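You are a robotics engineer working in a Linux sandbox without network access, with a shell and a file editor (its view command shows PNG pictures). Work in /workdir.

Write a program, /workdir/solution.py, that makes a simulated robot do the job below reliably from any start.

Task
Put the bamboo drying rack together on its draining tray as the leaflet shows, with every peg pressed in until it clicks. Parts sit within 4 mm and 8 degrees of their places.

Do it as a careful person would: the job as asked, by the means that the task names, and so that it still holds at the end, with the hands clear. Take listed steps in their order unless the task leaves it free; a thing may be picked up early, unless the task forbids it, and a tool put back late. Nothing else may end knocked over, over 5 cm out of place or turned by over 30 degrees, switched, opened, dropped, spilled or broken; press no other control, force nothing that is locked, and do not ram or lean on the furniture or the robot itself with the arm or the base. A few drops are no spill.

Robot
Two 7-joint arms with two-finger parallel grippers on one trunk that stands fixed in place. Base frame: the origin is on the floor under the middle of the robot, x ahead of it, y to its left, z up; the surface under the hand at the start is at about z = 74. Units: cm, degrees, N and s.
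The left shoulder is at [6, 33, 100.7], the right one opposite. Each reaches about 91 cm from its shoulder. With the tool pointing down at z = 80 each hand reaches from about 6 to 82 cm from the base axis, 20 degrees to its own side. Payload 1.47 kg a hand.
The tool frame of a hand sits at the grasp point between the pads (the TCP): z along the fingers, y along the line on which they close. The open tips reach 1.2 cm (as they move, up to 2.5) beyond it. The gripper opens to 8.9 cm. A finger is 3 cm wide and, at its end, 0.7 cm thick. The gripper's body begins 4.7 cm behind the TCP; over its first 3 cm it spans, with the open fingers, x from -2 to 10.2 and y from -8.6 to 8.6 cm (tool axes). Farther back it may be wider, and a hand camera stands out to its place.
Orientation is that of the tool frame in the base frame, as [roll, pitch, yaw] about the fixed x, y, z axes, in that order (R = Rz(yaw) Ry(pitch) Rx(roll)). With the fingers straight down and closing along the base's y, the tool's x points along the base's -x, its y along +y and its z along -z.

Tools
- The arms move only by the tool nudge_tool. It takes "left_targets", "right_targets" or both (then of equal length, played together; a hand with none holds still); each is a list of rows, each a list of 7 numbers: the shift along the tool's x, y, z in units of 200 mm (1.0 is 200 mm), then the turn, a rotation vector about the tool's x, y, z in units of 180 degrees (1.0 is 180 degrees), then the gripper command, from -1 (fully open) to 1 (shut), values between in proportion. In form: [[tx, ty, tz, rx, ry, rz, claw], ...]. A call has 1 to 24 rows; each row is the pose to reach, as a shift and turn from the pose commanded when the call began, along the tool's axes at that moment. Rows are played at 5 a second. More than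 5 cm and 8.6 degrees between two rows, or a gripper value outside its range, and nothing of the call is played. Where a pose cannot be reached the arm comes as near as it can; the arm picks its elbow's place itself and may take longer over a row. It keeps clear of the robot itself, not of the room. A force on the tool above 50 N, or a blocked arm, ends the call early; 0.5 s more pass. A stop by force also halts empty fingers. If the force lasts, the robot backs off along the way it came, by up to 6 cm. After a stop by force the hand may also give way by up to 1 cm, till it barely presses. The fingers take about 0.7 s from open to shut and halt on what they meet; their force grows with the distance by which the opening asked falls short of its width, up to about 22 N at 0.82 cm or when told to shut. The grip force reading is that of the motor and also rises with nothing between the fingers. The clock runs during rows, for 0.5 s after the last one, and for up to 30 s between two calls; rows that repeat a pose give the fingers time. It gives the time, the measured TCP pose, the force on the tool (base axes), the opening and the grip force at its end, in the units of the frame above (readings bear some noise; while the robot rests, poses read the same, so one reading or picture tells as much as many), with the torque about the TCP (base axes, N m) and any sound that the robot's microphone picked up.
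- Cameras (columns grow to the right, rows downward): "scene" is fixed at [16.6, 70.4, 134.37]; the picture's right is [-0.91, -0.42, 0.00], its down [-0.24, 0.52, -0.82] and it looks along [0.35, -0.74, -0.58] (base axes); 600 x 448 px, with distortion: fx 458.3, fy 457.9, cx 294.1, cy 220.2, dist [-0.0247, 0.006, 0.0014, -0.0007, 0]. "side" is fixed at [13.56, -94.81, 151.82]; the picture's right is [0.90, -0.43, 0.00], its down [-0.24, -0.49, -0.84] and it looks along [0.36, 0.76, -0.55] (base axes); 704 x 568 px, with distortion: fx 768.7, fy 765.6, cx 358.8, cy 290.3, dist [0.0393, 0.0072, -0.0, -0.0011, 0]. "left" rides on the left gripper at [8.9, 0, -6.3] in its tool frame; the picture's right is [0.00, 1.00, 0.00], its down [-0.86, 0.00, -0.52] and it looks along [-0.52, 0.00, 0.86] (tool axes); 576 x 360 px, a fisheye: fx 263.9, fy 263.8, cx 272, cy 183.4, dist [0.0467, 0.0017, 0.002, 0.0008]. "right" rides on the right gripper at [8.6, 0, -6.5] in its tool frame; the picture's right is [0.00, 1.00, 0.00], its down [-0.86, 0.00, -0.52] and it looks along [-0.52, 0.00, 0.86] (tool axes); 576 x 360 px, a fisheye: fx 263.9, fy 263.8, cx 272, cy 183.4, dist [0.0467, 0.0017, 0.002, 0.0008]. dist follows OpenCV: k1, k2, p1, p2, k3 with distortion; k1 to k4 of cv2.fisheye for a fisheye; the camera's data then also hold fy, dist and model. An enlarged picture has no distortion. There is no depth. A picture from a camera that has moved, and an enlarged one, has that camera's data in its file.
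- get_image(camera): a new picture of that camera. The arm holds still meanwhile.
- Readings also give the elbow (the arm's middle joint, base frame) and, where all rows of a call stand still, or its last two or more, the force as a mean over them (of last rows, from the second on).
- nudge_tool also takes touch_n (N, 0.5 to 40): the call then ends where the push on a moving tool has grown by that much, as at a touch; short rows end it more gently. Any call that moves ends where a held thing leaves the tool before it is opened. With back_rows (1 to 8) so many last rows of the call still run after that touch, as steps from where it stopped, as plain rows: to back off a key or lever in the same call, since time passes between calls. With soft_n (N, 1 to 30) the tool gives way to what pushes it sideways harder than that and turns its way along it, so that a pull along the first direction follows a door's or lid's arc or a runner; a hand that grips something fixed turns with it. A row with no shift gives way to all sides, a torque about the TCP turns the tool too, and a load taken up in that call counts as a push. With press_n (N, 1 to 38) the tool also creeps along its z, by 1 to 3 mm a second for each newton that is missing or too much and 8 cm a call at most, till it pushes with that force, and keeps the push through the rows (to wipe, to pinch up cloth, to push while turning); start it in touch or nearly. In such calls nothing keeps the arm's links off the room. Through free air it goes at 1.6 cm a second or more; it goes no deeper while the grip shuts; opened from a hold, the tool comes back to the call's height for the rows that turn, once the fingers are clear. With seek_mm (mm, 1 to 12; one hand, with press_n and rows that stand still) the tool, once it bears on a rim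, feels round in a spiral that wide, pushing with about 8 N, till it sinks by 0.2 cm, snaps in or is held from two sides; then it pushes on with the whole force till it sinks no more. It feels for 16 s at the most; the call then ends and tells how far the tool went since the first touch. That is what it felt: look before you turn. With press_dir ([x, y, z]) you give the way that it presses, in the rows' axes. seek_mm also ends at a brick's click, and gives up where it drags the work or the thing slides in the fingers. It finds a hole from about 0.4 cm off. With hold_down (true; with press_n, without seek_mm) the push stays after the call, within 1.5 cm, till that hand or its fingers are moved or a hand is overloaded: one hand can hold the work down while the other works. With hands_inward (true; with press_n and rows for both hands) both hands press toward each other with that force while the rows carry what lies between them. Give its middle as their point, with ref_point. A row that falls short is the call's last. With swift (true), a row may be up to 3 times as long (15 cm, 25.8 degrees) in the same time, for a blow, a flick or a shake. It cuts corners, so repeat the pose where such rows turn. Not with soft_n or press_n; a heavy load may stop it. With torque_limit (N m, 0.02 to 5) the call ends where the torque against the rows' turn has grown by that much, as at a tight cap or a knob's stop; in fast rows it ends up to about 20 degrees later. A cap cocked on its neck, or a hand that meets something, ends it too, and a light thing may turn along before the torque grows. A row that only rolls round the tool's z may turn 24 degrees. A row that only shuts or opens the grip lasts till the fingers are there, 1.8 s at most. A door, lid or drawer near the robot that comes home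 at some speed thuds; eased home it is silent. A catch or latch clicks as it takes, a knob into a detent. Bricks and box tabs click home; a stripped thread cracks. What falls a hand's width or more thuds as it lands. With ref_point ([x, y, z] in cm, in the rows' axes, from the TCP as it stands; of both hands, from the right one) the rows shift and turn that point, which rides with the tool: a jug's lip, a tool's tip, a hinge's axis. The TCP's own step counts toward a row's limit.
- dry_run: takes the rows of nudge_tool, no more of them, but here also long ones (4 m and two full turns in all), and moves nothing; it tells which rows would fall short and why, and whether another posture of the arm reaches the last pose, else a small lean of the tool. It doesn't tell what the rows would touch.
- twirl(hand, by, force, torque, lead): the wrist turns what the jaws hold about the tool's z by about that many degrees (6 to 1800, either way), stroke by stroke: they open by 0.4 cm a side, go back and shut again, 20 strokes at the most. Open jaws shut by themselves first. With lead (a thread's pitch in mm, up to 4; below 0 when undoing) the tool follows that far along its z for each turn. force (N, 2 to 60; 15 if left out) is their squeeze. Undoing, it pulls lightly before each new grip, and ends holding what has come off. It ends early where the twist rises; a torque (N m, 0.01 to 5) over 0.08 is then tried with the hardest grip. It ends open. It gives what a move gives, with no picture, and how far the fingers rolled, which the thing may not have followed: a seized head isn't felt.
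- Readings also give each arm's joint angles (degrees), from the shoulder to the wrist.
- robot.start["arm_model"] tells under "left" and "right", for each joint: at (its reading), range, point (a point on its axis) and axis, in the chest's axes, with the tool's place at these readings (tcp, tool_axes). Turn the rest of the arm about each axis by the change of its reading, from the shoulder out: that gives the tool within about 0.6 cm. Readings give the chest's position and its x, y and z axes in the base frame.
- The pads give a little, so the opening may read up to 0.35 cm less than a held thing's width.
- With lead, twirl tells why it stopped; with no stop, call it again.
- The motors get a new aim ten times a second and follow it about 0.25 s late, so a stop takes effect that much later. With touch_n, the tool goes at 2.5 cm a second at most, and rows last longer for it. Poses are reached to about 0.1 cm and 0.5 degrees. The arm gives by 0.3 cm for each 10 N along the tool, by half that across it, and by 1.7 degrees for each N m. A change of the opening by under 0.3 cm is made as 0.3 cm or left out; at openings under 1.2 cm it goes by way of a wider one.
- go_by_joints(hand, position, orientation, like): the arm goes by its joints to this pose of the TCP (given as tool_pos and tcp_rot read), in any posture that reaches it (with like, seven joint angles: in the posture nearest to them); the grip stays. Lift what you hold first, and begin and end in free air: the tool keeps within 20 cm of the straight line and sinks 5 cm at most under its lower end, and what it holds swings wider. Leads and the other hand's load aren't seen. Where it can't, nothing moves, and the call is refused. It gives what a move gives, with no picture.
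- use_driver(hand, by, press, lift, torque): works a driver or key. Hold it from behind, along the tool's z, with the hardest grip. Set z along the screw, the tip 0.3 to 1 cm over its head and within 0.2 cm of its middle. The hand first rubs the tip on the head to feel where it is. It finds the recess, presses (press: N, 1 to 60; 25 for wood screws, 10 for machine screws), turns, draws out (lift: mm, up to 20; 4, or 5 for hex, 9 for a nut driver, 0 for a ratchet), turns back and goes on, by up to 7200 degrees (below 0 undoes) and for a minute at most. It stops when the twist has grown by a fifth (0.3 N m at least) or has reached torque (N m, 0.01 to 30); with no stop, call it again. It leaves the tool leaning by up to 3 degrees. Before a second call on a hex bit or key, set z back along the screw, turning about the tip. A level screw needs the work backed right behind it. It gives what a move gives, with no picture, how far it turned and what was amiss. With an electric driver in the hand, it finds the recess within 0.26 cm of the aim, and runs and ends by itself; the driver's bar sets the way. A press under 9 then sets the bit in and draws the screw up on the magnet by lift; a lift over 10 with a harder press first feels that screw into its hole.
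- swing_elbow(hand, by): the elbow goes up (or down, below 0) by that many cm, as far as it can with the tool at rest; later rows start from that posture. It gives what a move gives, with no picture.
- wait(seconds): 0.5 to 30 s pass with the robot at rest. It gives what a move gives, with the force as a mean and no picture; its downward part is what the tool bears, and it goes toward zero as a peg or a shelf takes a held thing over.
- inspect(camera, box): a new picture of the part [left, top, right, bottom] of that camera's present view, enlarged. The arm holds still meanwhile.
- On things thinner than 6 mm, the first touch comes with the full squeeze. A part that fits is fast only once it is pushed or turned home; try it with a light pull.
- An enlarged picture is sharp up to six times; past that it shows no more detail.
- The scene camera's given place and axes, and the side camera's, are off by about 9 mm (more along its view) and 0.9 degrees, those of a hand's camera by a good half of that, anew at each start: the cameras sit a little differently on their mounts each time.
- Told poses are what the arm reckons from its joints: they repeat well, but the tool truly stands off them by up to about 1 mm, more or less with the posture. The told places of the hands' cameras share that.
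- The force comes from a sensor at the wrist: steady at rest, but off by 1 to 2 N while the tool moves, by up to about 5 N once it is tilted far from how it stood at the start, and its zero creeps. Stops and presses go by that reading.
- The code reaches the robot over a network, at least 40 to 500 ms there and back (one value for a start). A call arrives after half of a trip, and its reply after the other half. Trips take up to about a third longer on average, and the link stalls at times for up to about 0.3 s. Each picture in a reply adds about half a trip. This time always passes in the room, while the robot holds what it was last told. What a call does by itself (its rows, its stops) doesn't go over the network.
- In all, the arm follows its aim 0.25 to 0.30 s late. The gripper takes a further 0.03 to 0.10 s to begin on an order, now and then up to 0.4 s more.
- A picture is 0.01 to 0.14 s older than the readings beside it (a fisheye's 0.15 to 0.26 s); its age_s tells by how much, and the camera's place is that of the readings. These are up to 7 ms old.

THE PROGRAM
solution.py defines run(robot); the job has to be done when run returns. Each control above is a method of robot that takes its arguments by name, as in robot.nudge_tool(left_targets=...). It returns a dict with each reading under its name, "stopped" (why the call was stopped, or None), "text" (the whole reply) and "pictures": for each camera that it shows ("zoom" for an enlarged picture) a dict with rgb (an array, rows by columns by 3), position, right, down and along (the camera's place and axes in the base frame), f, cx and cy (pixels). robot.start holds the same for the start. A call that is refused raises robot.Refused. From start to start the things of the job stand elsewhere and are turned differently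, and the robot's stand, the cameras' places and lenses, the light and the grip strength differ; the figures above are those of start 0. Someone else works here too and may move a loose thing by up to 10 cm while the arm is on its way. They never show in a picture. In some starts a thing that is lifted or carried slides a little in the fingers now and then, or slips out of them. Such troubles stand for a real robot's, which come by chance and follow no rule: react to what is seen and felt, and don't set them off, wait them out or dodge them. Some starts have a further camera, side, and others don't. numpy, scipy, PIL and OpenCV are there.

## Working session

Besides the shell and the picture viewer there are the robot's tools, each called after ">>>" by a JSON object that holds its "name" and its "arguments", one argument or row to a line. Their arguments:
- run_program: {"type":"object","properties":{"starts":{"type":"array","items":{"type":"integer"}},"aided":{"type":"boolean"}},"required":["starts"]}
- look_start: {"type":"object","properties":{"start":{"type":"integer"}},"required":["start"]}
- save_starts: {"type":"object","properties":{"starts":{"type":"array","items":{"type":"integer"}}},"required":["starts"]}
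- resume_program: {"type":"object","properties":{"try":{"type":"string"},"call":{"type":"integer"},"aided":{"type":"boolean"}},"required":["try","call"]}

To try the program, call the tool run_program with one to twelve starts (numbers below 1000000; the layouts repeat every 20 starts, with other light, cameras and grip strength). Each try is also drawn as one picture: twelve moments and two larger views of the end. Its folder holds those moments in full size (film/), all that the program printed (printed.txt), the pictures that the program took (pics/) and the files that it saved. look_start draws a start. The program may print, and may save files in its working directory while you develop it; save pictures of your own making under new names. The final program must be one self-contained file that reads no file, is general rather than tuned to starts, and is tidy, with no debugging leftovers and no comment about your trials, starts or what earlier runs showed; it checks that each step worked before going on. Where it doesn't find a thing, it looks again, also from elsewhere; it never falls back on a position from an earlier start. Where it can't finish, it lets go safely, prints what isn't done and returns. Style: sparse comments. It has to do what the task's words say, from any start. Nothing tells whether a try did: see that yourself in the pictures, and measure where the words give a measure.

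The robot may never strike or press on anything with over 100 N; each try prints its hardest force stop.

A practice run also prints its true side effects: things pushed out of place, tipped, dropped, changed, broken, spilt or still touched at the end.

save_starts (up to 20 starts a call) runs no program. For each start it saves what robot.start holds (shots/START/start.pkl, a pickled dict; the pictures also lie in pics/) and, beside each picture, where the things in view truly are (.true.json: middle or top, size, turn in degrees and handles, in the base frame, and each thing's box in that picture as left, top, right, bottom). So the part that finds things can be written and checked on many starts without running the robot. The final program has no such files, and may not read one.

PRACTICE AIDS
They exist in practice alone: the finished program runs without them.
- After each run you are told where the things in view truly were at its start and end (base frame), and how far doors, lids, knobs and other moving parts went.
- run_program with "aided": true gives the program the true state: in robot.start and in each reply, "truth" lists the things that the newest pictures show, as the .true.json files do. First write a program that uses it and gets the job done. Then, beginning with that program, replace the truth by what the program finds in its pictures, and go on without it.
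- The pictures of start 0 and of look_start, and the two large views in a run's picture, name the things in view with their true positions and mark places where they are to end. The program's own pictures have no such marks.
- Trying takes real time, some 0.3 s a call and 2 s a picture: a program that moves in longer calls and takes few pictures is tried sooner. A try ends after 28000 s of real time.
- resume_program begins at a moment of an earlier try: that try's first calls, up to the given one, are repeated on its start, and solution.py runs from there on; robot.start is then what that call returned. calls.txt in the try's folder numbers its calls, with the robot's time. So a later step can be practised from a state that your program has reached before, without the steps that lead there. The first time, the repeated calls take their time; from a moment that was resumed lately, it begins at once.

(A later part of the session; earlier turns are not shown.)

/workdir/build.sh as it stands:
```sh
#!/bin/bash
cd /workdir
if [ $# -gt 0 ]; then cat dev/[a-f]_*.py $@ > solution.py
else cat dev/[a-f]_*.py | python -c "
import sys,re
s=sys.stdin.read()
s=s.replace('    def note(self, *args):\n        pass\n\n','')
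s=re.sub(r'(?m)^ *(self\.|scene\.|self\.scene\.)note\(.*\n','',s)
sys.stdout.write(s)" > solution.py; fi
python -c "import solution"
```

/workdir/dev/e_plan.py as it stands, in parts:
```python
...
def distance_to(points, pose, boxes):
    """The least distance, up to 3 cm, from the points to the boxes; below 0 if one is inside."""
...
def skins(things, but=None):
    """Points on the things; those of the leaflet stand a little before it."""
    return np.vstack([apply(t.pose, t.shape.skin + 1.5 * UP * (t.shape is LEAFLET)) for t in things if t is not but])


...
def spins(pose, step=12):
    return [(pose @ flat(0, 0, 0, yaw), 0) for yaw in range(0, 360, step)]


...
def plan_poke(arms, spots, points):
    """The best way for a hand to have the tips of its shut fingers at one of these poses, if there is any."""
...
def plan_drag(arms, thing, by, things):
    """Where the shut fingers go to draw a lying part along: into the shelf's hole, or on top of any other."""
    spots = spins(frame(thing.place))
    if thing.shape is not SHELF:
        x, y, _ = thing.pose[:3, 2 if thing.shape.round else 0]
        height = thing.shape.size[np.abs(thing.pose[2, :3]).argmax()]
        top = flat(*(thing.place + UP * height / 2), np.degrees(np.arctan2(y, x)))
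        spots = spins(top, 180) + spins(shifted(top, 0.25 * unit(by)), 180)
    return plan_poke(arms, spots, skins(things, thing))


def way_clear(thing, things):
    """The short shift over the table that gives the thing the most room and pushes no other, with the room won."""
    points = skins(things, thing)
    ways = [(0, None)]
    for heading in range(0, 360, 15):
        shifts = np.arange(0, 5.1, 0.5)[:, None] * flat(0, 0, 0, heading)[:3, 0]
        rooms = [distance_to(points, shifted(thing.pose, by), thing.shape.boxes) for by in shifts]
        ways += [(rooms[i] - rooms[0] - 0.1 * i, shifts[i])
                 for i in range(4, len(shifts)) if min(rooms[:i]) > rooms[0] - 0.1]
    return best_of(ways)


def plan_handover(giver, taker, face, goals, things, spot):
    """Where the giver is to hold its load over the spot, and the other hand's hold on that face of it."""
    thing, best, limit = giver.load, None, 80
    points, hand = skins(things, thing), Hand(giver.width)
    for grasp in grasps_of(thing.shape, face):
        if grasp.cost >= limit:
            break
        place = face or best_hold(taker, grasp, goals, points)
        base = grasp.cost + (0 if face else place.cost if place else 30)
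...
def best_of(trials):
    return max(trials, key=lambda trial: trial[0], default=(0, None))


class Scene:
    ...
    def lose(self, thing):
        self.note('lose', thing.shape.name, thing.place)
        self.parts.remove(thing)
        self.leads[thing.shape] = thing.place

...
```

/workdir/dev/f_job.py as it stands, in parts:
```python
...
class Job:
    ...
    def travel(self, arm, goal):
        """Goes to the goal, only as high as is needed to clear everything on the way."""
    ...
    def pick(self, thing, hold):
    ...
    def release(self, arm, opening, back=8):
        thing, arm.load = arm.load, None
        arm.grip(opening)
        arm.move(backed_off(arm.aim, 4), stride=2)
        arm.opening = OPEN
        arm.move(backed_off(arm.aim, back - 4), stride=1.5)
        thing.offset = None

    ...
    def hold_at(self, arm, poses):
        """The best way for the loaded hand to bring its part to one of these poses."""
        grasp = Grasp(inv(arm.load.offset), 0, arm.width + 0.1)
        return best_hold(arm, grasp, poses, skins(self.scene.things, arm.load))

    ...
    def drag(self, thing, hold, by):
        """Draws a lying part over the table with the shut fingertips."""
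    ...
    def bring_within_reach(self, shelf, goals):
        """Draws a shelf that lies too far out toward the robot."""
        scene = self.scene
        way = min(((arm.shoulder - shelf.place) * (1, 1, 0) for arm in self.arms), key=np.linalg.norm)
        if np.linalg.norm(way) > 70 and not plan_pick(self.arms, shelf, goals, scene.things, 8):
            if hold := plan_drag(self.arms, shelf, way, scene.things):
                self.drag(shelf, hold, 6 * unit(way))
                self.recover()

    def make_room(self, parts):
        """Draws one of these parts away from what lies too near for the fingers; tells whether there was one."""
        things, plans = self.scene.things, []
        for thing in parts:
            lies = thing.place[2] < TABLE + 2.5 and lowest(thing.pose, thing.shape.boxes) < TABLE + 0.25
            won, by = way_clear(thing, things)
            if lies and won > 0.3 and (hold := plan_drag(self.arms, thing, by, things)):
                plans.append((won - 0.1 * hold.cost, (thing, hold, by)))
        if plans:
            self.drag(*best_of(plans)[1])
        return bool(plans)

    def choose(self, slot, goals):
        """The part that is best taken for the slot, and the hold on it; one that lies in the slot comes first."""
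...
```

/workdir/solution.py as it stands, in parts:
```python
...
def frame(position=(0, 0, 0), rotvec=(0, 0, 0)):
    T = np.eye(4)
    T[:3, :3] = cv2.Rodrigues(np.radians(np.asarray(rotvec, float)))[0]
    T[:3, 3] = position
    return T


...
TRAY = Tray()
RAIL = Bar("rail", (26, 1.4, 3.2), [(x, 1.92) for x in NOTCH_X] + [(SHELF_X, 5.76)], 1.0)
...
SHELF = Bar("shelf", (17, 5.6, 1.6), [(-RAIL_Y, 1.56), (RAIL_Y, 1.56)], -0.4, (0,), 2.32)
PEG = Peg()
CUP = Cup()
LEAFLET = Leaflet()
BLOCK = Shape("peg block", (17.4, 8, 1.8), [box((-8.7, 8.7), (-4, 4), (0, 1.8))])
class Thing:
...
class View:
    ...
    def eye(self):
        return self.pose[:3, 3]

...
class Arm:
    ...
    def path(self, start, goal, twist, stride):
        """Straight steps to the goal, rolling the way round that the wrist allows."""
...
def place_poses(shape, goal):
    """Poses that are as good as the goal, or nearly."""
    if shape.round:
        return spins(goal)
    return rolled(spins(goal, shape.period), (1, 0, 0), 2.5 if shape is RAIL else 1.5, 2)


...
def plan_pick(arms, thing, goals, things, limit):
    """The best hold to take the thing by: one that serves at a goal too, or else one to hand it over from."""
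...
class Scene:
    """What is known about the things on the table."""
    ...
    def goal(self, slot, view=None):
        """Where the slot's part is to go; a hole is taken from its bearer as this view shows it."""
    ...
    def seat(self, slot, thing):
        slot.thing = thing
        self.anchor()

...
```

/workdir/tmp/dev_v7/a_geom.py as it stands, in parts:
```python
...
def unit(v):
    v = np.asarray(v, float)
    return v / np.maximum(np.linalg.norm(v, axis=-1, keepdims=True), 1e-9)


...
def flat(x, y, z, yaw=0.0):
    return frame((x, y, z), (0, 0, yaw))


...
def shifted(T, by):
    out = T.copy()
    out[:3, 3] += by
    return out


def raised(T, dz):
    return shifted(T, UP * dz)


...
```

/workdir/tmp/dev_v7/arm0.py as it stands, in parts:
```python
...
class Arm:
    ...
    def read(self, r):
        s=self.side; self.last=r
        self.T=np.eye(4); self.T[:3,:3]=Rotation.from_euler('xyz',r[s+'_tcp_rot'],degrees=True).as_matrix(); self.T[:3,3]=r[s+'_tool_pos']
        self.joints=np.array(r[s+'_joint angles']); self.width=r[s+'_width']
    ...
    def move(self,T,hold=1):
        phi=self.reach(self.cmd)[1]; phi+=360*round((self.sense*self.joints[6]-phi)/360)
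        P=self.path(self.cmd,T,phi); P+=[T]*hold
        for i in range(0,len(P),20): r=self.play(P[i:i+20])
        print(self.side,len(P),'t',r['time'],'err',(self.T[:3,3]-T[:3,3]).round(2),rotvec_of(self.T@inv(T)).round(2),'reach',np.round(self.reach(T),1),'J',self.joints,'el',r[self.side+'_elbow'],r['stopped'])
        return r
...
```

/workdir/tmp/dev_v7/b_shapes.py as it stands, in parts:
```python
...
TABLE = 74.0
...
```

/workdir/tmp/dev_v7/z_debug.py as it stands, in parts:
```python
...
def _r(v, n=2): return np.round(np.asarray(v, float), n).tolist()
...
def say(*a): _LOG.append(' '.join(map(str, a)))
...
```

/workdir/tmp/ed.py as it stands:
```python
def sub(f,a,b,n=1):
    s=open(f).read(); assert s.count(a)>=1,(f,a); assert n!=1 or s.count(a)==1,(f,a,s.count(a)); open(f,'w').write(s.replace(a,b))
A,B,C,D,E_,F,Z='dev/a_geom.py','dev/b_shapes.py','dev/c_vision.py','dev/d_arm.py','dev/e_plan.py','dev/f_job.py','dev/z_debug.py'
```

View /workdir/tmp/a.png

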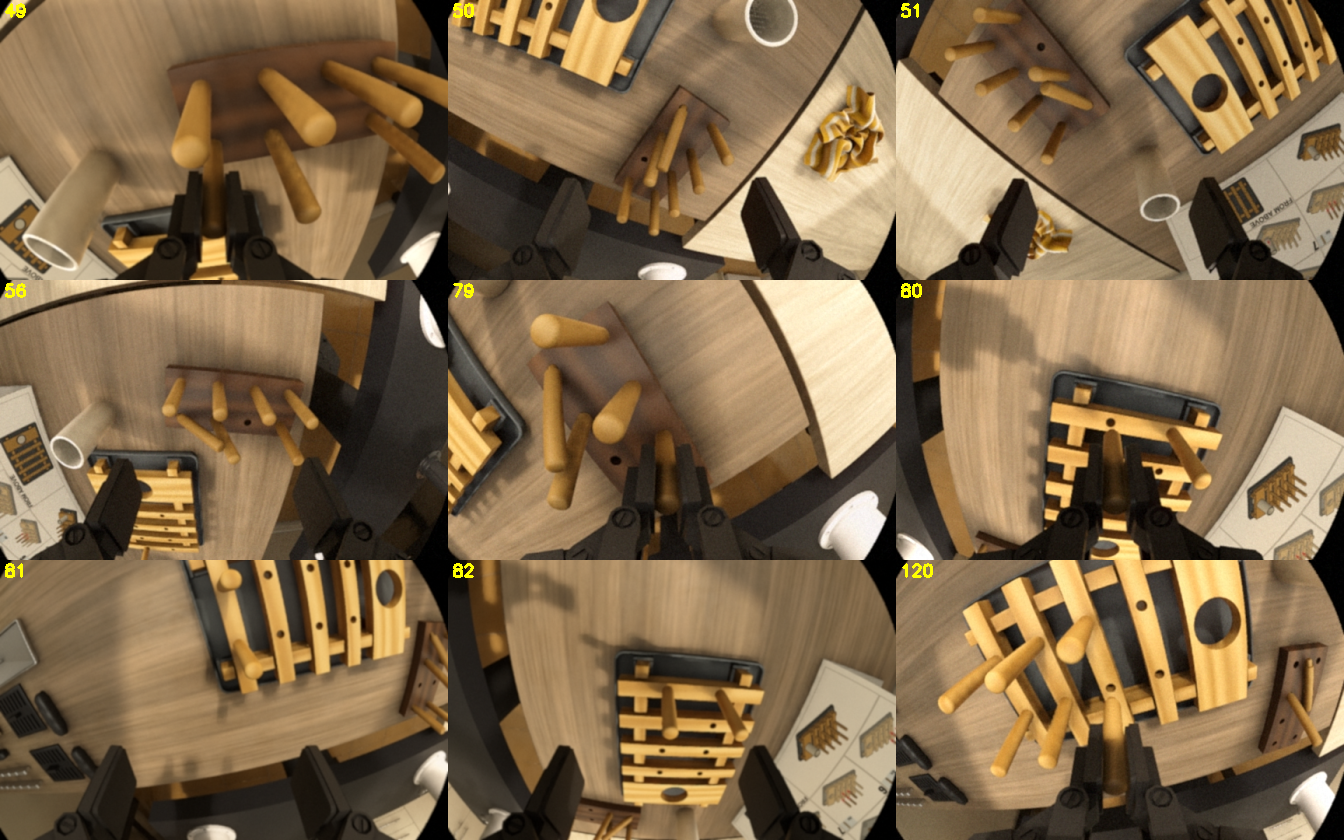

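```bash
cd /workdir; cp -r dev tmp/dev_v8; python - <<'EOF'
exec(open('tmp/ed.py').read())
s=open(E_).read()
a=s.index('def way_clear('); b=s.index('def plan_handover(')
s=s[:a]+'''def ways_clear(thing, things, homes):
    """Shifts that push nothing else and keep the thing about where parts have lain, best first, with the room won."""
    points, boxes, ways = skins(things, thing), thing.shape.boxes, []
    places = np.array([t.place for t in (thing, *homes)])
    low, high = places.min(0) - 2, places.max(0) + 2
    at_first = distance_to(points, thing.pose, boxes)
    for heading in range(0, 360, 6):
        stops = []
        for length in np.arange(0.5, 12.1, 0.5):
            by = length * flat(0, 0, 0, heading)[:3, 0]
            room, end = distance_to(points, shifted(thing.pose, by), boxes), thing.place + by
            if room < min(at_first - 0.1, 0.2) or np.any((end < low) | (end > high)):
                break
            stops.append((room - at_first - 0.08 * length, by))
        ways.append(best_of(stops[3:]))
    return sorted((way for way in ways if way[0] > 0.3), key=lambda way: -way[0])


'''+s[b:]
open(E_,'w').write(s)
sub(E_, '''    return plan_poke(arms, spots, skins(things, thing))
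''', '''    points = skins(things, thing)
    return plan_poke(arms, spots, np.vstack([points - part * by for part in np.linspace(0, 1, 7)]))
''')
sub(F, '''            if hold := plan_drag(self.arms, shelf, way, scene.things):
                self.drag(shelf, hold, 6 * unit(way))''', '''            by = 6 * unit(way)
            if hold := plan_drag(self.arms, shelf, by, scene.things):
                self.drag(shelf, hold, by)''')
sub(F, '''            won, by = way_clear(thing, things)
            if lies and won > 0.3 and (hold := plan_drag(self.arms, thing, by, things)):
                plans.append((won - 0.1 * hold.cost, (thing, hold, by)))
''', '''            for won, by in ways_clear(thing, things, self.scene.homes) if lies else ():
                if hold := plan_drag(self.arms, thing, by, things):
                    plans.append((won - 0.1 * hold.cost, (thing, hold, by)))
                    break
''')
EOF
./build.sh dev/z_debug.py; cat tmp/t30.py | head -40
```

```text
exec(open('/workdir/dev/dbg.py').read())
def scene_of(run,i):
    v,ts=look(run,i); S=Scene(); S.tray=ts[0]
    S.obstacles={t.shape:t for t in ts if t.shape in (LEAFLET,BLOCK)}; S.parts=[t for t in ts if t.shape in KIT]
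    for t in S.parts:
        if t.placed:
            sl=min((s for s in S.slots if s.shape is t.shape),key=lambda s:np.linalg.norm((S.tray.pose@s.pose)[:3,3]-t.place)); sl.thing=t
    return v,S
class A: pass
def held(v,S):
    a=A(); a.pose=v.tool
    a.load=min((t for t in S.parts if not t.placed),key=lambda t:distance_to(apply(v.tool,[(0,0,1.5)]),t.pose,t.shape.boxes)); return a
```

```bash
cd /workdir; export OMP_NUM_THREADS=1; cat > tmp/t60.py <<'EOF'
import pickle,time,types,sys
sys.path.insert(0,'/workdir')
from solution import *
start=pickle.load(open('shots/17/start.pkl','rb'))
robot=types.SimpleNamespace(start=start); arms=[Arm(robot,'left'),Arm(robot,'right')]
S=Scene(); S.tray=Thing(TRAY,flat(55.2,-8.7,74,-90))
S.obstacles={BLOCK:Thing(BLOCK,flat(43.1,-30.25,74,0)),LEAFLET:Thing(LEAFLET,flat(76,-5,74.55,-90)@frame(rotvec=(60,0,0)))}
for sl in S.slots[:-2]: t=Thing(sl.shape,np.eye(4)); S.parts.append(t); S.seat(sl,t)
S.parts.append(Thing(CUP,flat(38.7,-39.5,79)))
homes=[Thing(RAIL,flat(31.7,-2,75.6)),Thing(SHELF,flat(62.7,21.5,74.8)),S.parts[-1]]
for x,y,yaw in ((49.2,-23.9,2),(49.2,-24.5,0),(46,-24.5,0),(52,-23.5,-3),(57,-24.5,0),(41,-25.4,0)):
    peg=Thing(PEG,flat(x,y,74.64,yaw)@frame(rotvec=(0,90,0))); things=S.things+[peg]
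    t=time.time(); h=plan_pick(arms,peg,place_poses(PEG,S.goal(S.slots[-2])),things,60)
    W=ways_clear(peg,things,homes); t1=time.time()
    print((x,y),'pick',h and round(h.cost,1),[(round(w,2),np.round(b[:2],1).tolist()) for w,b in W[:5]],len(W),round(t1-t,1))
    for k,(w,b) in enumerate(W):
        h=plan_drag(arms,peg,b,things)
        if h: print('   drag',k,np.round(b,1),h.arm.side,round(h.cost,1),round(time.time()-t1,1)); break
EOF
python tmp/t60.py
```

```text
(49.2, -23.9) pick None [(np.float64(1.54), [11.7, -2.5]), (np.float64(0.38), [-9.0, 0.0]), (np.float64(0.36), [1.9, -0.6]), (np.float64(0.35), [-1.9, -0.6]), (np.float64(0.34), [11.9, -1.3])] 6 3.3
   drag 0 [11.7 -2.5  0. ] right 0.0 1.3
(49.2, -24.5) pick None [(np.float64(0.39), [11.9, -1.3])] 1 3.3
   drag 0 [11.9 -1.3  0. ] right 1.5 1.4
(46, -24.5) pick 19.6 [(np.float64(1.14), [-8.8, 1.9])] 1 2.1
   drag 0 [-8.8  1.9  0. ] right 0.0 1.0
(52, -23.5) pick None [(np.float64(2.27), [7.3, -3.3]), (np.float64(2.23), [7.4, -4.3]), (np.float64(2.15), [9.0, -2.9]), (np.float64(1.53), [11.7, -2.5]), (np.float64(0.81), [-1.7, -1.0])] 17 4.1
   drag 0 [ 7.3 -3.3  0. ] right 2.1 1.4
(57, -24.5) pick 10.3 [(np.float64(1.52), [2.2, -2.0]), (np.float64(1.52), [2.4, -1.8]), (np.float64(1.48), [2.1, -2.8]), (np.float64(1.48), [2.3, -2.6]), (np.float64(1.47), [3.0, -1.8])] 13 2.5
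   drag 0 [ 2.2 -2.   0. ] right 0.0 0.5
(41, -25.4) pick None [(np.float64(2.44), [-2.7, 3.0]), (np.float64(2.4), [-2.6, 3.6]), (np.float64(2.4), [-3.3, 3.0]), (np.float64(2.36), [-2.5, 4.3]), (np.float64(2.36), [-4.0, 2.9])] 20 3.3
   drag 0 [-2.7  3.   0. ] right 2.2 1.3
```

```bash
cd /workdir; export OMP_NUM_THREADS=1; python - <<'EOF'
exec(open('tmp/ed.py').read())
sub(E_, "np.arange(0.5, 12.1, 0.5)", "np.arange(0.5, 14.1, 0.5)")
sub(E_, "0.08 * length", "0.05 * length")
EOF
cat > tmp/gap.py <<'EOF'


# ---- test: the last peg is let fall into the gap between the block and the tray
_fill0 = Job.fill; _did = set()
def _fill3(self, slot):
    s = self.scene
    if slot.name not in _did:
        _did.add(slot.name)
        if slot.name == 'near peg of slat 4':
            thing, hold = self.choose(slot, place_poses(PEG, s.goal(slot))); self.pick(thing, hold); arm = hold.arm
            B = s.obstacles[BLOCK].pose; tx, ty, _ = s.tray.place
            x = (max(B[0, 3] - 8.7, tx - 9.5) + min(B[0, 3] + 8.7, tx + 9.5)) / 2
            y = (ty - 14.04 + B[1, 3] + (x - B[0, 3]) * B[1, 0] / B[0, 0] + 4) / 2
            say('FORCED at', _r((x, y)), 'gap', _r(2 * (ty - 14.04 - y)))
            hs = [self.hold_at(arm, spins(flat(x, y, TABLE + 4.3, a) @ frame((-1.5, 0, 0), rotvec=(0, 28, 0)))) for a in (0, 180)]
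            h = min(filter(None, hs), key=lambda h: h.cost)
            self.travel(arm, raised(h.tool, 4)); arm.move(h.tool, stride=1); self.release(arm, 2.6); thing.pose = flat(x, y, TABLE); s.lose(thing)
    return _fill0(self, slot)
Job.fill = _fill3
EOF
./build.sh dev/z_debug.py; python tmp/t60.py | cut -c1-200; ./build.sh dev/z_debug.py tmp/gap.py
```

```text
(49.2, -23.9) pick None [(np.float64(1.9), [11.7, -2.5]), (np.float64(0.88), [13.9, -1.5]), (np.float64(0.66), [-9.5, 0.0]), (np.float64(0.42), [1.9, -0.6]), (np.float64(0.41), [-1.9, -0.6])] 6 3.5
   drag 0 [11.7 -2.5  0. ] right 0.0 1.4
(49.2, -24.5) pick None [(np.float64(0.86), [13.9, -1.5]), (np.float64(0.76), [-13.9, 1.5])] 2 3.6
   drag 0 [13.9 -1.5  0. ] right 1.7 1.3
(46, -24.5) pick 19.6 [(np.float64(1.41), [-8.8, 1.9]), (np.float64(0.86), [13.9, -1.5]), (np.float64(0.76), [-13.9, 1.5])] 3 2.3
   drag 0 [-8.8  1.9  0. ] right 0.0 1.0
(52, -23.5) pick None [(np.float64(2.51), [7.3, -3.3]), (np.float64(2.49), [7.4, -4.3]), (np.float64(2.44), [9.0, -2.9]), (np.float64(1.97), [12.2, -2.6]), (np.float64(1.22), [-12.5, 0.0])] 18 4.2
   drag 0 [ 7.3 -3.3  0. ] right 2.1 1.4
(57, -24.5) pick 10.3 [(np.float64(1.61), [2.2, -2.0]), (np.float64(1.61), [2.4, -1.8]), (np.float64(1.58), [2.1, -2.8]), (np.float64(1.58), [2.3, -2.6]), (np.float64(1.58), [3.0, -1.8])] 15 2.4
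   drag 0 [ 2.2 -2.   0. ] right 0.0 0.6
(41, -25.4) pick None [(np.float64(2.56), [-2.7, 3.0]), (np.float64(2.53), [-2.6, 3.6]), (np.float64(2.53), [-3.3, 3.0]), (np.float64(2.51), [-2.5, 4.3]), (np.float64(2.51), [-4.0, 2.9])] 23 3.6
   drag 0 [-2.7  3.   0. ] right 2.2 1.3
```

>>> {"name": "run_program", "arguments": {
  "starts": [617,609,619,615]
}}

```text
start 617: the program ran to its end; ended at 1216 s after 426 calls; force stops 0; side effects: none; picture: runs/029_start617/film.png
truly, at the start (base frame, cm): notched rail middle [39.0, -7.9, 75.6], turned -81.0 degrees; notched rail middle [31.7, -2.2, 75.6], turned 93.0 degrees; drilled slat middle [36.4, 20.5, 75.0], turned 1.0 degrees; drilled slat middle [40.8, 16.8, 75.0], turned 5.0 degrees; drilled slat middle [45.3, 21.3, 75.0], turned 2.0 degrees; drilled slat middle [50.4, 19.3, 75.0], turned 1.0 degrees; cup shelf middle [62.7, 21.5, 74.8], turned -88.0 degrees; chopstick cup middle [38.7, -39.5, 79.0], turned -57.0 degrees; bamboo peg middle [36.5, -28.0, 79.1], turned -90.0 degrees; bamboo peg middle [36.5, -32.5, 79.1], turned -90.0 degrees; bamboo peg middle [40.9, -28.0, 79.1], turned -90.0 degrees; bamboo peg middle [40.9, -32.5, 79.1], turned -90.0 degrees; bamboo peg middle [45.3, -28.0, 79.1], turned -90.0 degrees; bamboo peg middle [45.3, -32.5, 79.1], turned -90.0 degrees; bamboo peg middle [49.7, -28.0, 79.1], turned -90.0 degrees; bamboo peg middle [49.7, -32.5, 79.1], turned -90.0 degrees
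truly, at the end (base frame, cm): notched rail middle [61.1, -8.5, 76.0], turned -90.0 degrees; notched rail middle [49.1, -8.5, 76.0], turned -90.0 degrees; drilled slat middle [55.2, -6.7, 77.2], turned 90.0 degrees; drilled slat middle [55.2, -2.3, 77.2], turned 90.0 degrees; drilled slat middle [55.2, 2.1, 77.2], turned 90.0 degrees; drilled slat middle [55.2, -11.1, 77.2], turned 90.0 degrees; cup shelf middle [55.0, -17.3, 77.0], turned -90.0 degrees; chopstick cup middle [55.0, -17.3, 79.4], turned -27.0 degrees; bamboo peg middle [58.2, -11.1, 81.5], turned -72.0 degrees; bamboo peg middle [46.2, -24.4, 74.6], turned 105.0 degrees; bamboo peg middle [52.2, -2.3, 81.5], turned -60.0 degrees; bamboo peg middle [58.2, -6.7, 81.5], turned -73.0 degrees; bamboo peg middle [58.2, -2.3, 81.5], turned -60.0 degrees; bamboo peg middle [52.2, -6.7, 81.5], turned -61.0 degrees; bamboo peg middle [58.2, 2.1, 81.6], turned -58.0 degrees; bamboo peg middle [52.2, 2.1, 81.5], turned -60.0 degrees
Not done: near peg of slat 4
real 2090s 8 troubles

start 609: the program ran to its end; ended at 1548 s after 496 calls; force stops 0; side effects: none; picture: runs/029_start609/film.png
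truly, at the start (base frame, cm): notched rail middle [44.2, -6.2, 75.6], turned -93.0 degrees; notched rail middle [51.5, -3.5, 75.6], turned -88.0 degrees; drilled slat middle [44.3, 19.5, 75.0], turned 12.0 degrees; drilled slat middle [51.2, 24.7, 75.0], turned 12.0 degrees; drilled slat middle [56.9, 21.5, 75.0], turned -1.0 degrees; drilled slat middle [63.3, 22.1, 75.0], turned 3.0 degrees; cup shelf middle [71.9, 23.4, 74.8], turned 4.0 degrees; chopstick cup middle [62.9, -35.0, 79.0], turned 116.0 degrees; bamboo peg middle [46.5, -23.0, 79.1], turned -90.0 degrees; bamboo peg middle [46.5, -27.5, 79.1], turned -90.0 degrees; bamboo peg middle [50.9, -23.0, 79.1], turned -90.0 degrees; bamboo peg middle [50.9, -27.5, 79.1], turned -90.0 degrees; bamboo peg middle [55.3, -23.0, 79.1], turned -90.0 degrees; bamboo peg middle [55.3, -27.5, 79.1], turned -90.0 degrees; bamboo peg middle [59.7, -23.0, 79.1], turned -90.0 degrees; bamboo peg middle [59.7, -27.5, 79.1], turned -90.0 degrees
truly, at the end (base frame, cm): notched rail middle [71.2, -3.8, 76.0], turned -90.0 degrees; notched rail middle [59.2, -3.8, 76.0], turned -90.0 degrees; drilled slat middle [65.1, 2.4, 77.2], turned 90.0 degrees; drilled slat middle [65.2, 6.8, 77.2], turned 90.0 degrees; drilled slat middle [65.3, -6.4, 77.2], turned 90.0 degrees; drilled slat middle [65.1, -2.0, 77.2], turned 90.0 degrees; cup shelf middle [65.2, -12.6, 77.0], turned 90.0 degrees; chopstick cup middle [65.2, -12.5, 79.4], turned 147.0 degrees; bamboo peg middle [55.6, -18.4, 74.6], turned 88.0 degrees; bamboo peg middle [62.1, -2.0, 81.5], turned -60.0 degrees; bamboo peg middle [62.1, 2.4, 81.5], turned -72.0 degrees; bamboo peg middle [68.1, -2.0, 81.5], turned -48.0 degrees; bamboo peg middle [68.2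, 6.8, 81.5], turned -50.0 degrees; bamboo peg middle [68.3, -6.4, 81.5], turned -72.0 degrees; bamboo peg middle [62.2, 6.8, 81.5], turned -47.0 degrees; bamboo peg middle [68.1, 2.4, 81.5], turned -3.0 degrees
Not done: near peg of slat 4
real 2695s 11 troubles

start 619: the program ran to its end; ended at 1072 s after 393 calls; force stops 0; side effects: none; picture: runs/029_start619/film.png
truly, at the start (base frame, cm): notched rail middle [35.0, -2.6, 75.6], turned 81.0 degrees; notched rail middle [42.3, -4.9, 75.6], turned -89.0 degrees; drilled slat middle [35.8, 21.7, 75.0], turned -166.0 degrees; drilled slat middle [42.3, 21.1, 75.0], turned -2.0 degrees; drilled slat middle [47.8, 21.6, 75.0], turned -1.0 degrees; drilled slat middle [56.9, 22.0, 75.0], turned 168.0 degrees; cup shelf middle [70.8, 27.6, 74.8], turned -99.0 degrees; chopstick cup middle [36.6, -36.0, 79.0], turned 145.0 degrees; bamboo peg middle [38.0, -25.0, 79.1], turned -84.0 degrees; bamboo peg middle [38.5, -29.5, 79.1], turned -84.0 degrees; bamboo peg middle [42.4, -24.5, 79.1], turned -84.0 degrees; bamboo peg middle [42.9, -29.0, 79.1], turned -84.0 degrees; bamboo peg middle [46.8, -24.1, 79.1], turned -84.0 degrees; bamboo peg middle [47.3, -28.5, 79.1], turned -84.0 degrees; bamboo peg middle [51.2, -23.6, 79.1], turned -84.0 degrees; bamboo peg middle [51.6, -28.1, 79.1], turned -84.0 degrees
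truly, at the end (base frame, cm): notched rail middle [49.2, -3.6, 76.0], turned -90.0 degrees; notched rail middle [61.2, -3.6, 76.0], turned -90.0 degrees; drilled slat middle [55.1, 7.0, 77.2], turned -90.0 degrees; drilled slat middle [55.1, 2.6, 77.2], turned 90.0 degrees; drilled slat middle [55.1, -1.8, 77.2], turned 90.0 degrees; drilled slat middle [55.2, -6.2, 77.2], turned -90.0 degrees; cup shelf middle [55.2, -12.4, 77.0], turned -90.0 degrees; chopstick cup middle [55.2, -12.4, 79.4], turned 175.0 degrees; bamboo peg middle [52.1, -1.8, 81.6], turned -66.0 degrees; bamboo peg middle [52.2, -6.2, 81.5], turned 155.0 degrees; bamboo peg middle [58.1, -1.8, 81.5], turned -66.0 degrees; bamboo peg middle [52.1, 6.9, 81.6], turned -42.0 degrees; bamboo peg middle [58.1, 7.0, 81.5], turned -54.0 degrees; bamboo peg middle [58.2, -6.2, 81.5], turned -67.0 degrees; bamboo peg middle [58.1, 2.6, 81.5], turned -66.0 degrees; bamboo peg middle [52.1, 2.6, 81.5], turned -55.0 degrees
The rack is assembled.
real 1852s 5 troubles

start 615: the program ran to its end; ended at 1141 s after 442 calls; force stops 0; side effects: none; picture: runs/029_start615/film.png
truly, at the start (base frame, cm): notched rail middle [50.8, -25.2, 75.6], turned -10.0 degrees; notched rail middle [39.0, 5.2, 75.6], turned -94.0 degrees; drilled slat middle [34.2, 33.0, 75.0], turned 1.0 degrees; drilled slat middle [37.9, 30.1, 75.0], turned 1.0 degrees; drilled slat middle [46.5, 36.2, 75.0], turned -174.0 degrees; drilled slat middle [51.0, 31.8, 75.0], turned 1.0 degrees; cup shelf middle [58.2, 32.6, 74.8], turned -180.0 degrees; chopstick cup middle [59.2, -14.3, 79.0], turned 48.0 degrees; bamboo peg middle [34.3, -12.7, 79.1], turned -96.0 degrees; bamboo peg middle [33.8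, -17.2, 79.1], turned -96.0 degrees; bamboo peg middle [38.7, -13.2, 79.1], turned -96.0 degrees; bamboo peg middle [38.2, -17.7, 79.1], turned -96.0 degrees; bamboo peg middle [43.1, -13.7, 79.1], turned -96.0 degrees; bamboo peg middle [42.6, -18.2, 79.1], turned -96.0 degrees; bamboo peg middle [47.4, -14.2, 79.1], turned -96.0 degrees; bamboo peg middle [46.9, -18.7, 79.1], turned -96.0 degrees
truly, at the end (base frame, cm): notched rail middle [49.1, 6.5, 76.0], turned -90.0 degrees; notched rail middle [61.1, 6.4, 76.0], turned -90.0 degrees; drilled slat middle [55.1, 3.9, 77.2], turned 90.0 degrees; drilled slat middle [55.2, 8.3, 77.2], turned 90.0 degrees; drilled slat middle [55.3, 17.1, 77.2], turned 89.0 degrees; drilled slat middle [55.1, 12.7, 77.2], turned 90.0 degrees; cup shelf middle [55.1, -2.3, 77.0], turned -90.0 degrees; chopstick cup middle [55.1, -2.3, 79.4], turned 65.0 degrees; bamboo peg middle [52.3, 8.3, 81.6], turned -92.0 degrees; bamboo peg middle [52.0, 3.9, 81.5], turned -102.0 degrees; bamboo peg middle [52.1, 12.8, 81.6], turned 18.0 degrees; bamboo peg middle [58.1, 12.7, 81.5], turned 17.0 degrees; bamboo peg middle [52.3, 17.1, 81.5], turned 41.0 degrees; bamboo peg middle [58.0, 3.9, 81.5], turned -91.0 degrees; bamboo peg middle [58.3, 17.1, 81.5], turned 17.0 degrees; bamboo peg middle [58.2, 8.3, 81.5], turned -79.0 degrees
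The rack is assembled.
real 2050s 4 troubles
```

```bash
cd /workdir; for r in 617 609 619 615; do echo "--- $r"; sed -n '/FORCED/,/== cup/p' runs/029_start$r/log.txt | grep -E "FORCED|DRAG|TROUBLE|found|plan |lose|press_n|observe peg|SEEK|HANDOVER" | sed 's/ J\[.*\]//; s/turnabout.*//' | cut -c1-150 | head -48; done
```

```text
--- 617
FORCED at [48.72, -24.26] gap 3.69
   lose peg [48.72, -24.26, 74.0]
 SEEK peg [48.7, -24.3, 74.0]
   found peg [49.67, -25.2, 74.64, -125.6, -3.63, -125.6] 0.85
 DRAG by [-13.2, 2.8, 0.0] plan right peg [49.7, -25.2, 74.6] face0 c2.2 tips[0.0, 0.0, -0.0] (28.3 -6 ln0) o0.0
   observe peg at [49.52, -25.28, 74.64] d[-0.15, -0.08, 0.0, 0.0, -0.0, 0.21] s0.83/74 
  #268 t599 r 17r {'press_n': 5} p[45.58, -24.35, 77.45] F[1.0, 0.5, 2.7] w0.0 g20 
  #269 t603 r 17r {'press_n': 5} p[40.91, -23.54, 76.42] F[2.2, -1.3, 3.7] w0.0 g20 
  #270 t607 r 16r {'press_n': 5} p[36.07, -22.42, 76.42] F[2.9, -1.4, 5.1] w0.0 g21 
   observe peg at [36.23, -22.45, 74.64] d[0.0, -0.0, 0.0, 0.0, -0.0, 0.0] s0.00/74 
   lose peg [36.23, -22.45, 74.64]
 DRAGGED
TROUBLE in choose: no part for it can be gripped as it lies
 SEEK peg [36.2, -22.4, 74.6]
   found peg [48.91, -25.07, 74.64, -124.77, -5.34, -124.77] 0.79
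 DRAG by [-12.7, 2.7, 0.0] plan right peg [48.9, -25.1, 74.6] face0 c2.2 tips[0.0, 0.0, -0.0] (28.8 -5 ln0) o0.0
   observe peg at [49.01, -25.13, 74.64] d[0.1, -0.06, -0.0, 0.0, -0.0, -0.1] s0.86/74 
  #289 t679 r 24r {'press_n': 5} p[43.18, -23.82, 76.9] F[0.2, -0.2, 0.1] w0.0 g22 
  #290 t685 r 24r {'press_n': 5} p[36.41, -22.4, 76.42] F[2.1, -2.0, 5.7] w0.0 g23 
   observe peg at [36.39, -22.46, 74.64] d[-0.0, -0.0, 0.0, 0.0, -0.0, -0.0] s0.00/74 
   lose peg [36.39, -22.46, 74.64]
 DRAGGED
TROUBLE in choose: no part for it can be gripped as it lies
 SEEK peg [36.4, -22.5, 74.6]
   found peg [48.51, -24.72, 74.64, -124.37, -6.15, -124.37] 0.99
 DRAG by [-13.9, 1.5, 0.0] plan right peg [48.5, -24.7, 74.6] face0 c2.2 tips[0.0, 0.0, -0.0] (29.4 -5 ln0) o0.0
   observe peg at [48.49, -24.76, 74.64] d[-0.02, -0.04, -0.0, 0.0, -0.0, 0.41] s0.92/74 
  #309 t756 r 17r {'press_n': 5} p[44.47, -24.23, 77.62] F[2.5, 0.9, 3.7] w0.0 g22 
  #310 t760 r 17r {'press_n': 5} p[39.57, -23.82, 76.42] F[3.2, -0.7, 5.4] w0.0 g23 
  #311 t764 r 17r {'press_n': 5} p[34.29, -23.26, 76.43] F[2.9, -0.4, 4.6] w0.0 g23 
   observe peg at [34.49, -23.31, 74.64] d[0.0, 0.0, 0.0, 0.0, 0.0, 0.0] s0.00/74 
   lose peg [34.49, -23.31, 74.64]
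 DRAGGED
TROUBLE in choose: no part for it can be gripped as it lies
 SEEK peg [34.5, -23.3, 74.6]
   found peg [47.49, -24.07, 74.64, -119.11, -15.99, -119.11] 0.73
 DRAG by [-14.0, 0.0, 0.0] plan right peg [47.5, -24.1, 74.6] face0 c0.0 tips[0.0, 0.0, -0.0] (30.0 3 ln0) o0.0
   observe peg at [47.42, -24.16, 74.64] d[-0.07, -0.1, -0.0, 0.0, -0.0, -0.48] s0.91/72 
  #330 t830 r 17r {'press_n': 5} p[43.75, -24.06, 77.63] F[2.3, 1.3, 3.7] w0.0 g20 
  #331 t834 r 17r {'press_n': 5} p[38.59, -24.14, 76.43] F[3.9, -0.6, 6.2] w0.0 g20 
  #332 t838 r 17r {'press_n': 5} p[33.39, -24.16, 76.44] F[2.9, 0.5, 4.5] w0.0 g20 
   observe peg at [33.35, -24.18, 74.64] d[0.0, -0.0, -0.0, 0.0, -0.0, 0.01] s0.00/74 
   lose peg [33.35, -24.17, 74.64]
 DRAGGED
TROUBLE in choose: no part for it can be gripped as it lies
 SEEK peg [33.3, -24.2, 74.6]
   found peg [46.28, -23.89, 75.74, -104.02, -17.53, -127.16] 0.68
 plan left peg [46.3, -23.9, 75.7] face1 c29.4 tips[0.4, 0.0, -2.1] (5.7 -116 ln20) o2.1
--- 609
FORCED at [58.76, -19.63] gap 3.51
   lose peg [58.76, -19.63, 74.0]
 SEEK peg [58.8, -19.6, 74.0]
   found peg [58.23, -20.6, 74.64, 0.52, -90.0, 0.52] 0.92
 DRAG by [-10.0, 3.2, 0.0] plan right peg [58.2, -20.6, 74.6] face0 c2.6 tips[0.0, 0.0, -0.0] (19.0 -12 ln0) o0.0
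   observe peg at [58.2, -20.63, 74.64] d[-0.03, -0.04, -0.0, -0.0, -0.0, 0.24] s0.70/73 
  #272 t636 r 20r {'press_n': 5} p[53.42, -19.01, 77.46] F[0.7, 0.2, 2.1] w0.0 g22 
  #273 t640 r 19r {'press_n': 5} p[48.1, -17.34, 76.46] F[1.7, -2.6, 5.3] w0.0 g22 
   observe peg at [48.29, -17.41, 74.64] d[0.0, 0.0, 0.0, 0.0, 0.0, 0.0] s0.00/76 
   lose peg [48.29, -17.41, 74.64]
 DRAGGED
TROUBLE in choose: no part for it can be gripped as it lies
 SEEK peg [48.3, -17.4, 74.6]
   found peg [57.94, -19.96, 74.64, 1.44, -89.99, 1.44] 0.96
 DRAG by [-11.7, 2.5, 0.0] plan right peg [57.9, -20.0, 74.6] face0 c2.0 tips[0.0, 0.0, -0.0] (19.2 -12 ln0) o0.0
   observe peg at [57.91, -20.01, 74.64] d[-0.03, -0.05, -0.0, 0.0, -0.0, 0.3] s0.89/76 
  #292 t718 r 22r {'press_n': 5} p[52.41, -18.78, 77.58] F[2.2, 0.1, 3.4] w0.0 g23 
  #293 t723 r 22r {'press_n': 5} p[46.08, -17.49, 76.48] F[2.1, -1.7, 4.2] w0.0 g23 
   observe peg at [46.28, -17.54, 74.64] d[0.0, 0.0, 0.0, 0.0, 0.0, 0.0] s0.00/76 
   lose peg [46.28, -17.54, 74.64]
 DRAGGED
TROUBLE in choose: no part for it can be gripped as it lies
 SEEK peg [46.3, -17.5, 74.6]
   found peg [56.71, -18.92, 74.64, 7.33, -89.78, 7.33] 0.93
 DRAG by [-14.0, 0.0, 0.0] plan right peg [56.7, -18.9, 74.6] face0 c1.4 tips[-0.0, 0.0, -0.0] (24.4 -6 ln9) o0.0
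   observe peg at [56.72, -18.99, 74.64] d[0.01, -0.07, -0.0, 0.0, -0.0, 0.08] s0.95/72 
  #312 t796 r 17r {'press_n': 5} p[52.33, -19.05, 77.74] F[-0.1, -0.9, 3.2] w0.0 g21 
  #313 t800 r 17r {'press_n': 5} p[47.62, -19.13, 76.7] F[3.0, -1.0, 5.1] w0.0 g21 
  #314 t805 r 17r {'press_n': 5} p[42.05, -19.07, 76.68] F[2.9, 0.1, 4.5] w0.0 g21 
   observe peg at [42.59, -19.14, 74.64] d[0.03, -0.16, -0.0, 0.0, -0.0, 0.24] s0.04/76 
   lose peg [42.57, -18.98, 74.64]
 DRAGGED
TROUBLE in choose: no part for it can be gripped as it lies
 SEEK peg [42.6, -19.0, 74.6]
   found peg [56.54, -19.09, 74.64, 0.21, -90.0, 0.21] 0.93
 DRAG by [-13.9, 1.5, 0.0] plan right peg [56.5, -19.1, 74.6] face0 c0.0 tips[0.0, 0.0, -0.0] (20.1 -15 ln0) o0.0
   observe peg at [56.56, -19.13, 74.64] d[0.02, -0.04, -0.0, -0.0, -0.0, 0.67] s0.97/76 
  #333 t878 r 17r {'press_n': 5} p[52.93, -18.79, 77.71] F[2.4, -1.2, 5.8] w0.0 g22 
  #334 t883 r 17r {'press_n': 5} p[47.73, -18.16, 76.48] F[2.8, -1.5, 5.4] w0.0 g23 
  #335 t887 r 17r {'press_n': 5} p[42.52, -17.73, 76.46] F[2.5, -2.0, 4.6] w0.0 g23 
   observe peg at [42.51, -17.72, 74.64] d[0.01, 0.0, -0.0, 0.0, -0.0, -0.01] s0.00/76 
   lose peg [42.5, -17.72, 74.64]
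 DRAGGED
TROUBLE in choose: no part for it can be gripped as it lies
 SEEK peg [42.5, -17.7, 74.6]
   found peg [56.16, -18.74, 74.64, 0.86, -90.0, 0.86] 0.95
 DRAG by [-6.5, 0.0, 0.0] plan right peg [56.2, -18.7, 74.6] face0 c1.7 tips[0.0, 0.0, -0.0] (20.3 -14 ln0) o0.0
   observe peg at [56.14, -18.77, 74.64] d[-0.02, -0.03, -0.0, 0.0, -0.0, 0.08] s0.99/76 
--- 619
FORCED at [49.49, -19.86] gap 4.42
   lose peg [49.49, -19.86, 74.0]
 SEEK peg [49.5, -19.9, 74.0]
   found peg [50.07, -21.32, 74.64, -126.03, -2.71, -126.03] 0.94
 DRAG by [-1.2, 1.6, 0.0] plan right peg [50.1, -21.3, 74.6] face0 c2.9 tips[0.0, 0.0, -0.0] (27.0 -12 ln0) o0.0
   observe peg at [49.95, -21.35, 74.64] d[-0.12, -0.03, -0.0, 0.0, -0.0, 0.11] s0.88/62 
  #282 t701 r 11r {'press_n': 5} p[48.68, -19.45, 77.48] F[1.1, 0.6, 2.4] w0.0 g15 
   observe peg at [49.61, -20.58, 74.64] d[0.8, -0.96, -0.0, 0.0, -0.0, 0.04] s0.92/74 
 DRAGGED
TROUBLE in choose: no part for it can be gripped as it lies
 DRAG by [-11.2, 2.4, 0.0] plan right peg [49.6, -20.6, 74.6] face0 c1.8 tips[0.0, 0.0, -0.0] (27.3 -13 ln0) o0.0
   observe peg at [49.58, -20.57, 74.64] d[-0.02, 0.0, -0.0, 0.0, -0.0, -0.14] s0.95/74 
  #292 t731 r 22r {'press_n': 5} p[44.19, -19.37, 77.68] F[1.5, 0.9, 4.6] w0.0 g17 
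  #293 t736 r 21r {'press_n': 5} p[38.12, -18.24, 76.45] F[2.9, -1.7, 5.0] w0.0 g17 
   observe peg at [38.41, -18.28, 74.64] d[0.0, -0.0, -0.0, -0.0, 0.0, -0.0] s0.00/74 
   lose peg [38.41, -18.28, 74.64]
 DRAGGED
TROUBLE in choose: no part for it can be gripped as it lies
 SEEK peg [38.4, -18.3, 74.6]
   found peg [48.54, -20.08, 74.64, -125.83, -3.13, -125.83] 0.99
 plan right peg [48.5, -20.1, 74.6] face1 c13.8 tips[0.3, 0.0, -2.1] (36.6 -27 ln23) o2.8
   observe peg at [48.55, -20.13, 74.64] d[0.01, -0.05, -0.0, -0.0, 0.0, 0.42] s0.97/72 
   lose peg [48.55, -20.13, 75.06]
TROUBLE in take: the fingers did not close on the part
 SEEK peg [48.5, -20.1, 75.1]
   found peg [48.56, -19.84, 74.64, -125.67, -3.48, -125.67] 0.96
 plan right peg [48.6, -19.8, 74.6] face1 c10.7 tips[0.3, 0.0, -2.1] (37.5 -23 ln20) o2.1
   observe peg at [48.54, -19.87, 74.64] d[-0.02, -0.03, 0.0, -0.0, 0.0, 0.0] s0.96/72 
   lose peg [48.54, -19.87, 74.98]
TROUBLE in take: the fingers did not close on the part
 SEEK peg [48.5, -19.9, 75.0]
   found peg [48.67, -20.46, 74.64, -125.76, -3.28, -125.76] 0.97
 plan right peg [48.7, -20.5, 74.6] face1 c14.7 tips[0.3, 0.0, -2.1] (36.7 -26 ln23) o2.1
   observe peg at [48.65, -20.53, 74.64] d[-0.03, -0.07, 0.0, -0.0, 0.0, 0.27] s0.96/72 
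 HANDOVER
 plan left peg [39.0, -1.8, 79.0] face0 c0.2 tips[0.0, 0.0, 1.1] (36.4 -74 ln55) o3.3
   observe peg at [38.93, -1.91, 78.97] d[-0.04, -0.08, -0.02, 0.42, -0.41, 0.59] s1.00/0 
--- 615
FORCED at [47.59, -10.09] gap 4.82
   lose peg [47.59, -10.09, 74.0]
 SEEK peg [47.6, -10.1, 74.0]
   found peg [48.63, -9.85, 74.64, -126.4, -1.92, -126.4] 0.92
 plan right peg [48.6, -9.9, 74.6] face1 c14.1 tips[0.4, 0.0, -2.1] (33.0 -44 ln30) o2.1
   observe peg at [48.62, -10.03, 74.64] d[-0.01, -0.17, -0.0, -0.0, 0.0, -0.04] s0.86/72 
   lose peg [48.62, -10.03, 74.78]
TROUBLE in take: the fingers did not close on the part
 SEEK peg [48.6, -10.0, 74.8]
   found peg [48.69, -10.61, 74.64, -126.36, -2.0, -126.36] 0.91
 DRAG by [-11.4, 3.7, 0.0] plan left peg [48.7, -10.6, 74.6] face0 c1.7 tips[0.0, 0.0, -0.0] (11.4 -132 ln0) o0.0
   observe peg at [48.78, -10.59, 74.64] d[0.09, 0.02, -0.0, 0.0, -0.0, 0.53] s0.84/76 
  #330 t765 l 23r {'press_n': 5} p[43.81, -9.04, 76.57] F[2.8, 0.5, 5.3] w0.0 g23 
  #331 t770 l 22r {'press_n': 5} p[37.26, -6.85, 76.54] F[2.6, 0.0, 5.1] w0.0 g23 
   observe peg at [37.19, -6.8, 74.64] d[0.0, 0.0, 0.0, 0.0, 0.0, 0.0] s0.00/76 
   lose peg [37.19, -6.8, 74.64]
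 DRAGGED
TROUBLE in choose: no part for it can be gripped as it lies
 SEEK peg [37.2, -6.8, 74.6]
   found peg [48.58, -10.76, 74.64, -126.56, -1.57, -126.56] 0.99
 DRAG by [-12.4, 4.0, 0.0] plan left peg [48.6, -10.8, 74.6] face0 c1.8 tips[0.0, 0.0, -0.0] (11.6 -132 ln0) o0.0
   observe peg at [48.78, -10.64, 74.64] d[0.2, 0.12, -0.0, 0.0, 0.0, 1.08] s0.92/76 
  #352 t852 l 24r {'press_n': 5} p[43.1, -8.83, 76.55] F[2.3, 0.1, 4.6] w0.0 g23 
  #353 t858 l 24r {'press_n': 5} p[36.09, -6.48, 76.54] F[2.8, 0.4, 5.1] w0.0 g23 
   observe peg at [36.35, -6.54, 74.64] d[0.0, 0.0, 0.0, 0.0, 0.0, 0.0] s0.00/76 
   lose peg [36.35, -6.54, 74.64]
 DRAGGED
TROUBLE in choose: no part for it can be gripped as it lies
 SEEK peg [36.3, -6.5, 74.6]
   found peg [48.27, -10.11, 74.64, -121.8, -11.14, -121.8] 0.94
 plan left peg [48.3, -10.1, 74.6] face1 c21.3 tips[0.3, 0.0, -2.1] (13.7 -137 ln26) o2.1
   observe peg at [48.39, -10.06, 74.64] d[0.12, 0.05, -0.0, -0.0, 0.0, 0.69] s0.91/74 
   lose peg [48.39, -10.06, 75.29]
TROUBLE in take: the fingers did not close on the part
 SEEK peg [48.4, -10.1, 75.3]
   found peg [48.34, -9.91, 74.64, -121.68, -11.37, -121.68] 0.91
 plan left peg [48.3, -9.9, 74.6] face1 c15.9 tips[0.3, 0.0, -2.1] (11.9 -133 ln23) o2.1
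   observe peg at [48.36, -10.04, 74.64] d[0.02, -0.13, -0.0, -0.0, 0.0, 0.51] s0.95/74 
 HANDOVER
 plan right peg [39.2, 3.2, 80.0] face0 c1.3 tips[-0.2, 0.0, 1.1] (34.1 77 ln39) o3.3
   observe peg at [39.18, 3.34, 80.0] d[-0.07, 0.11, -0.01, -0.4, 0.05, 0.01] s0.95/0 
```

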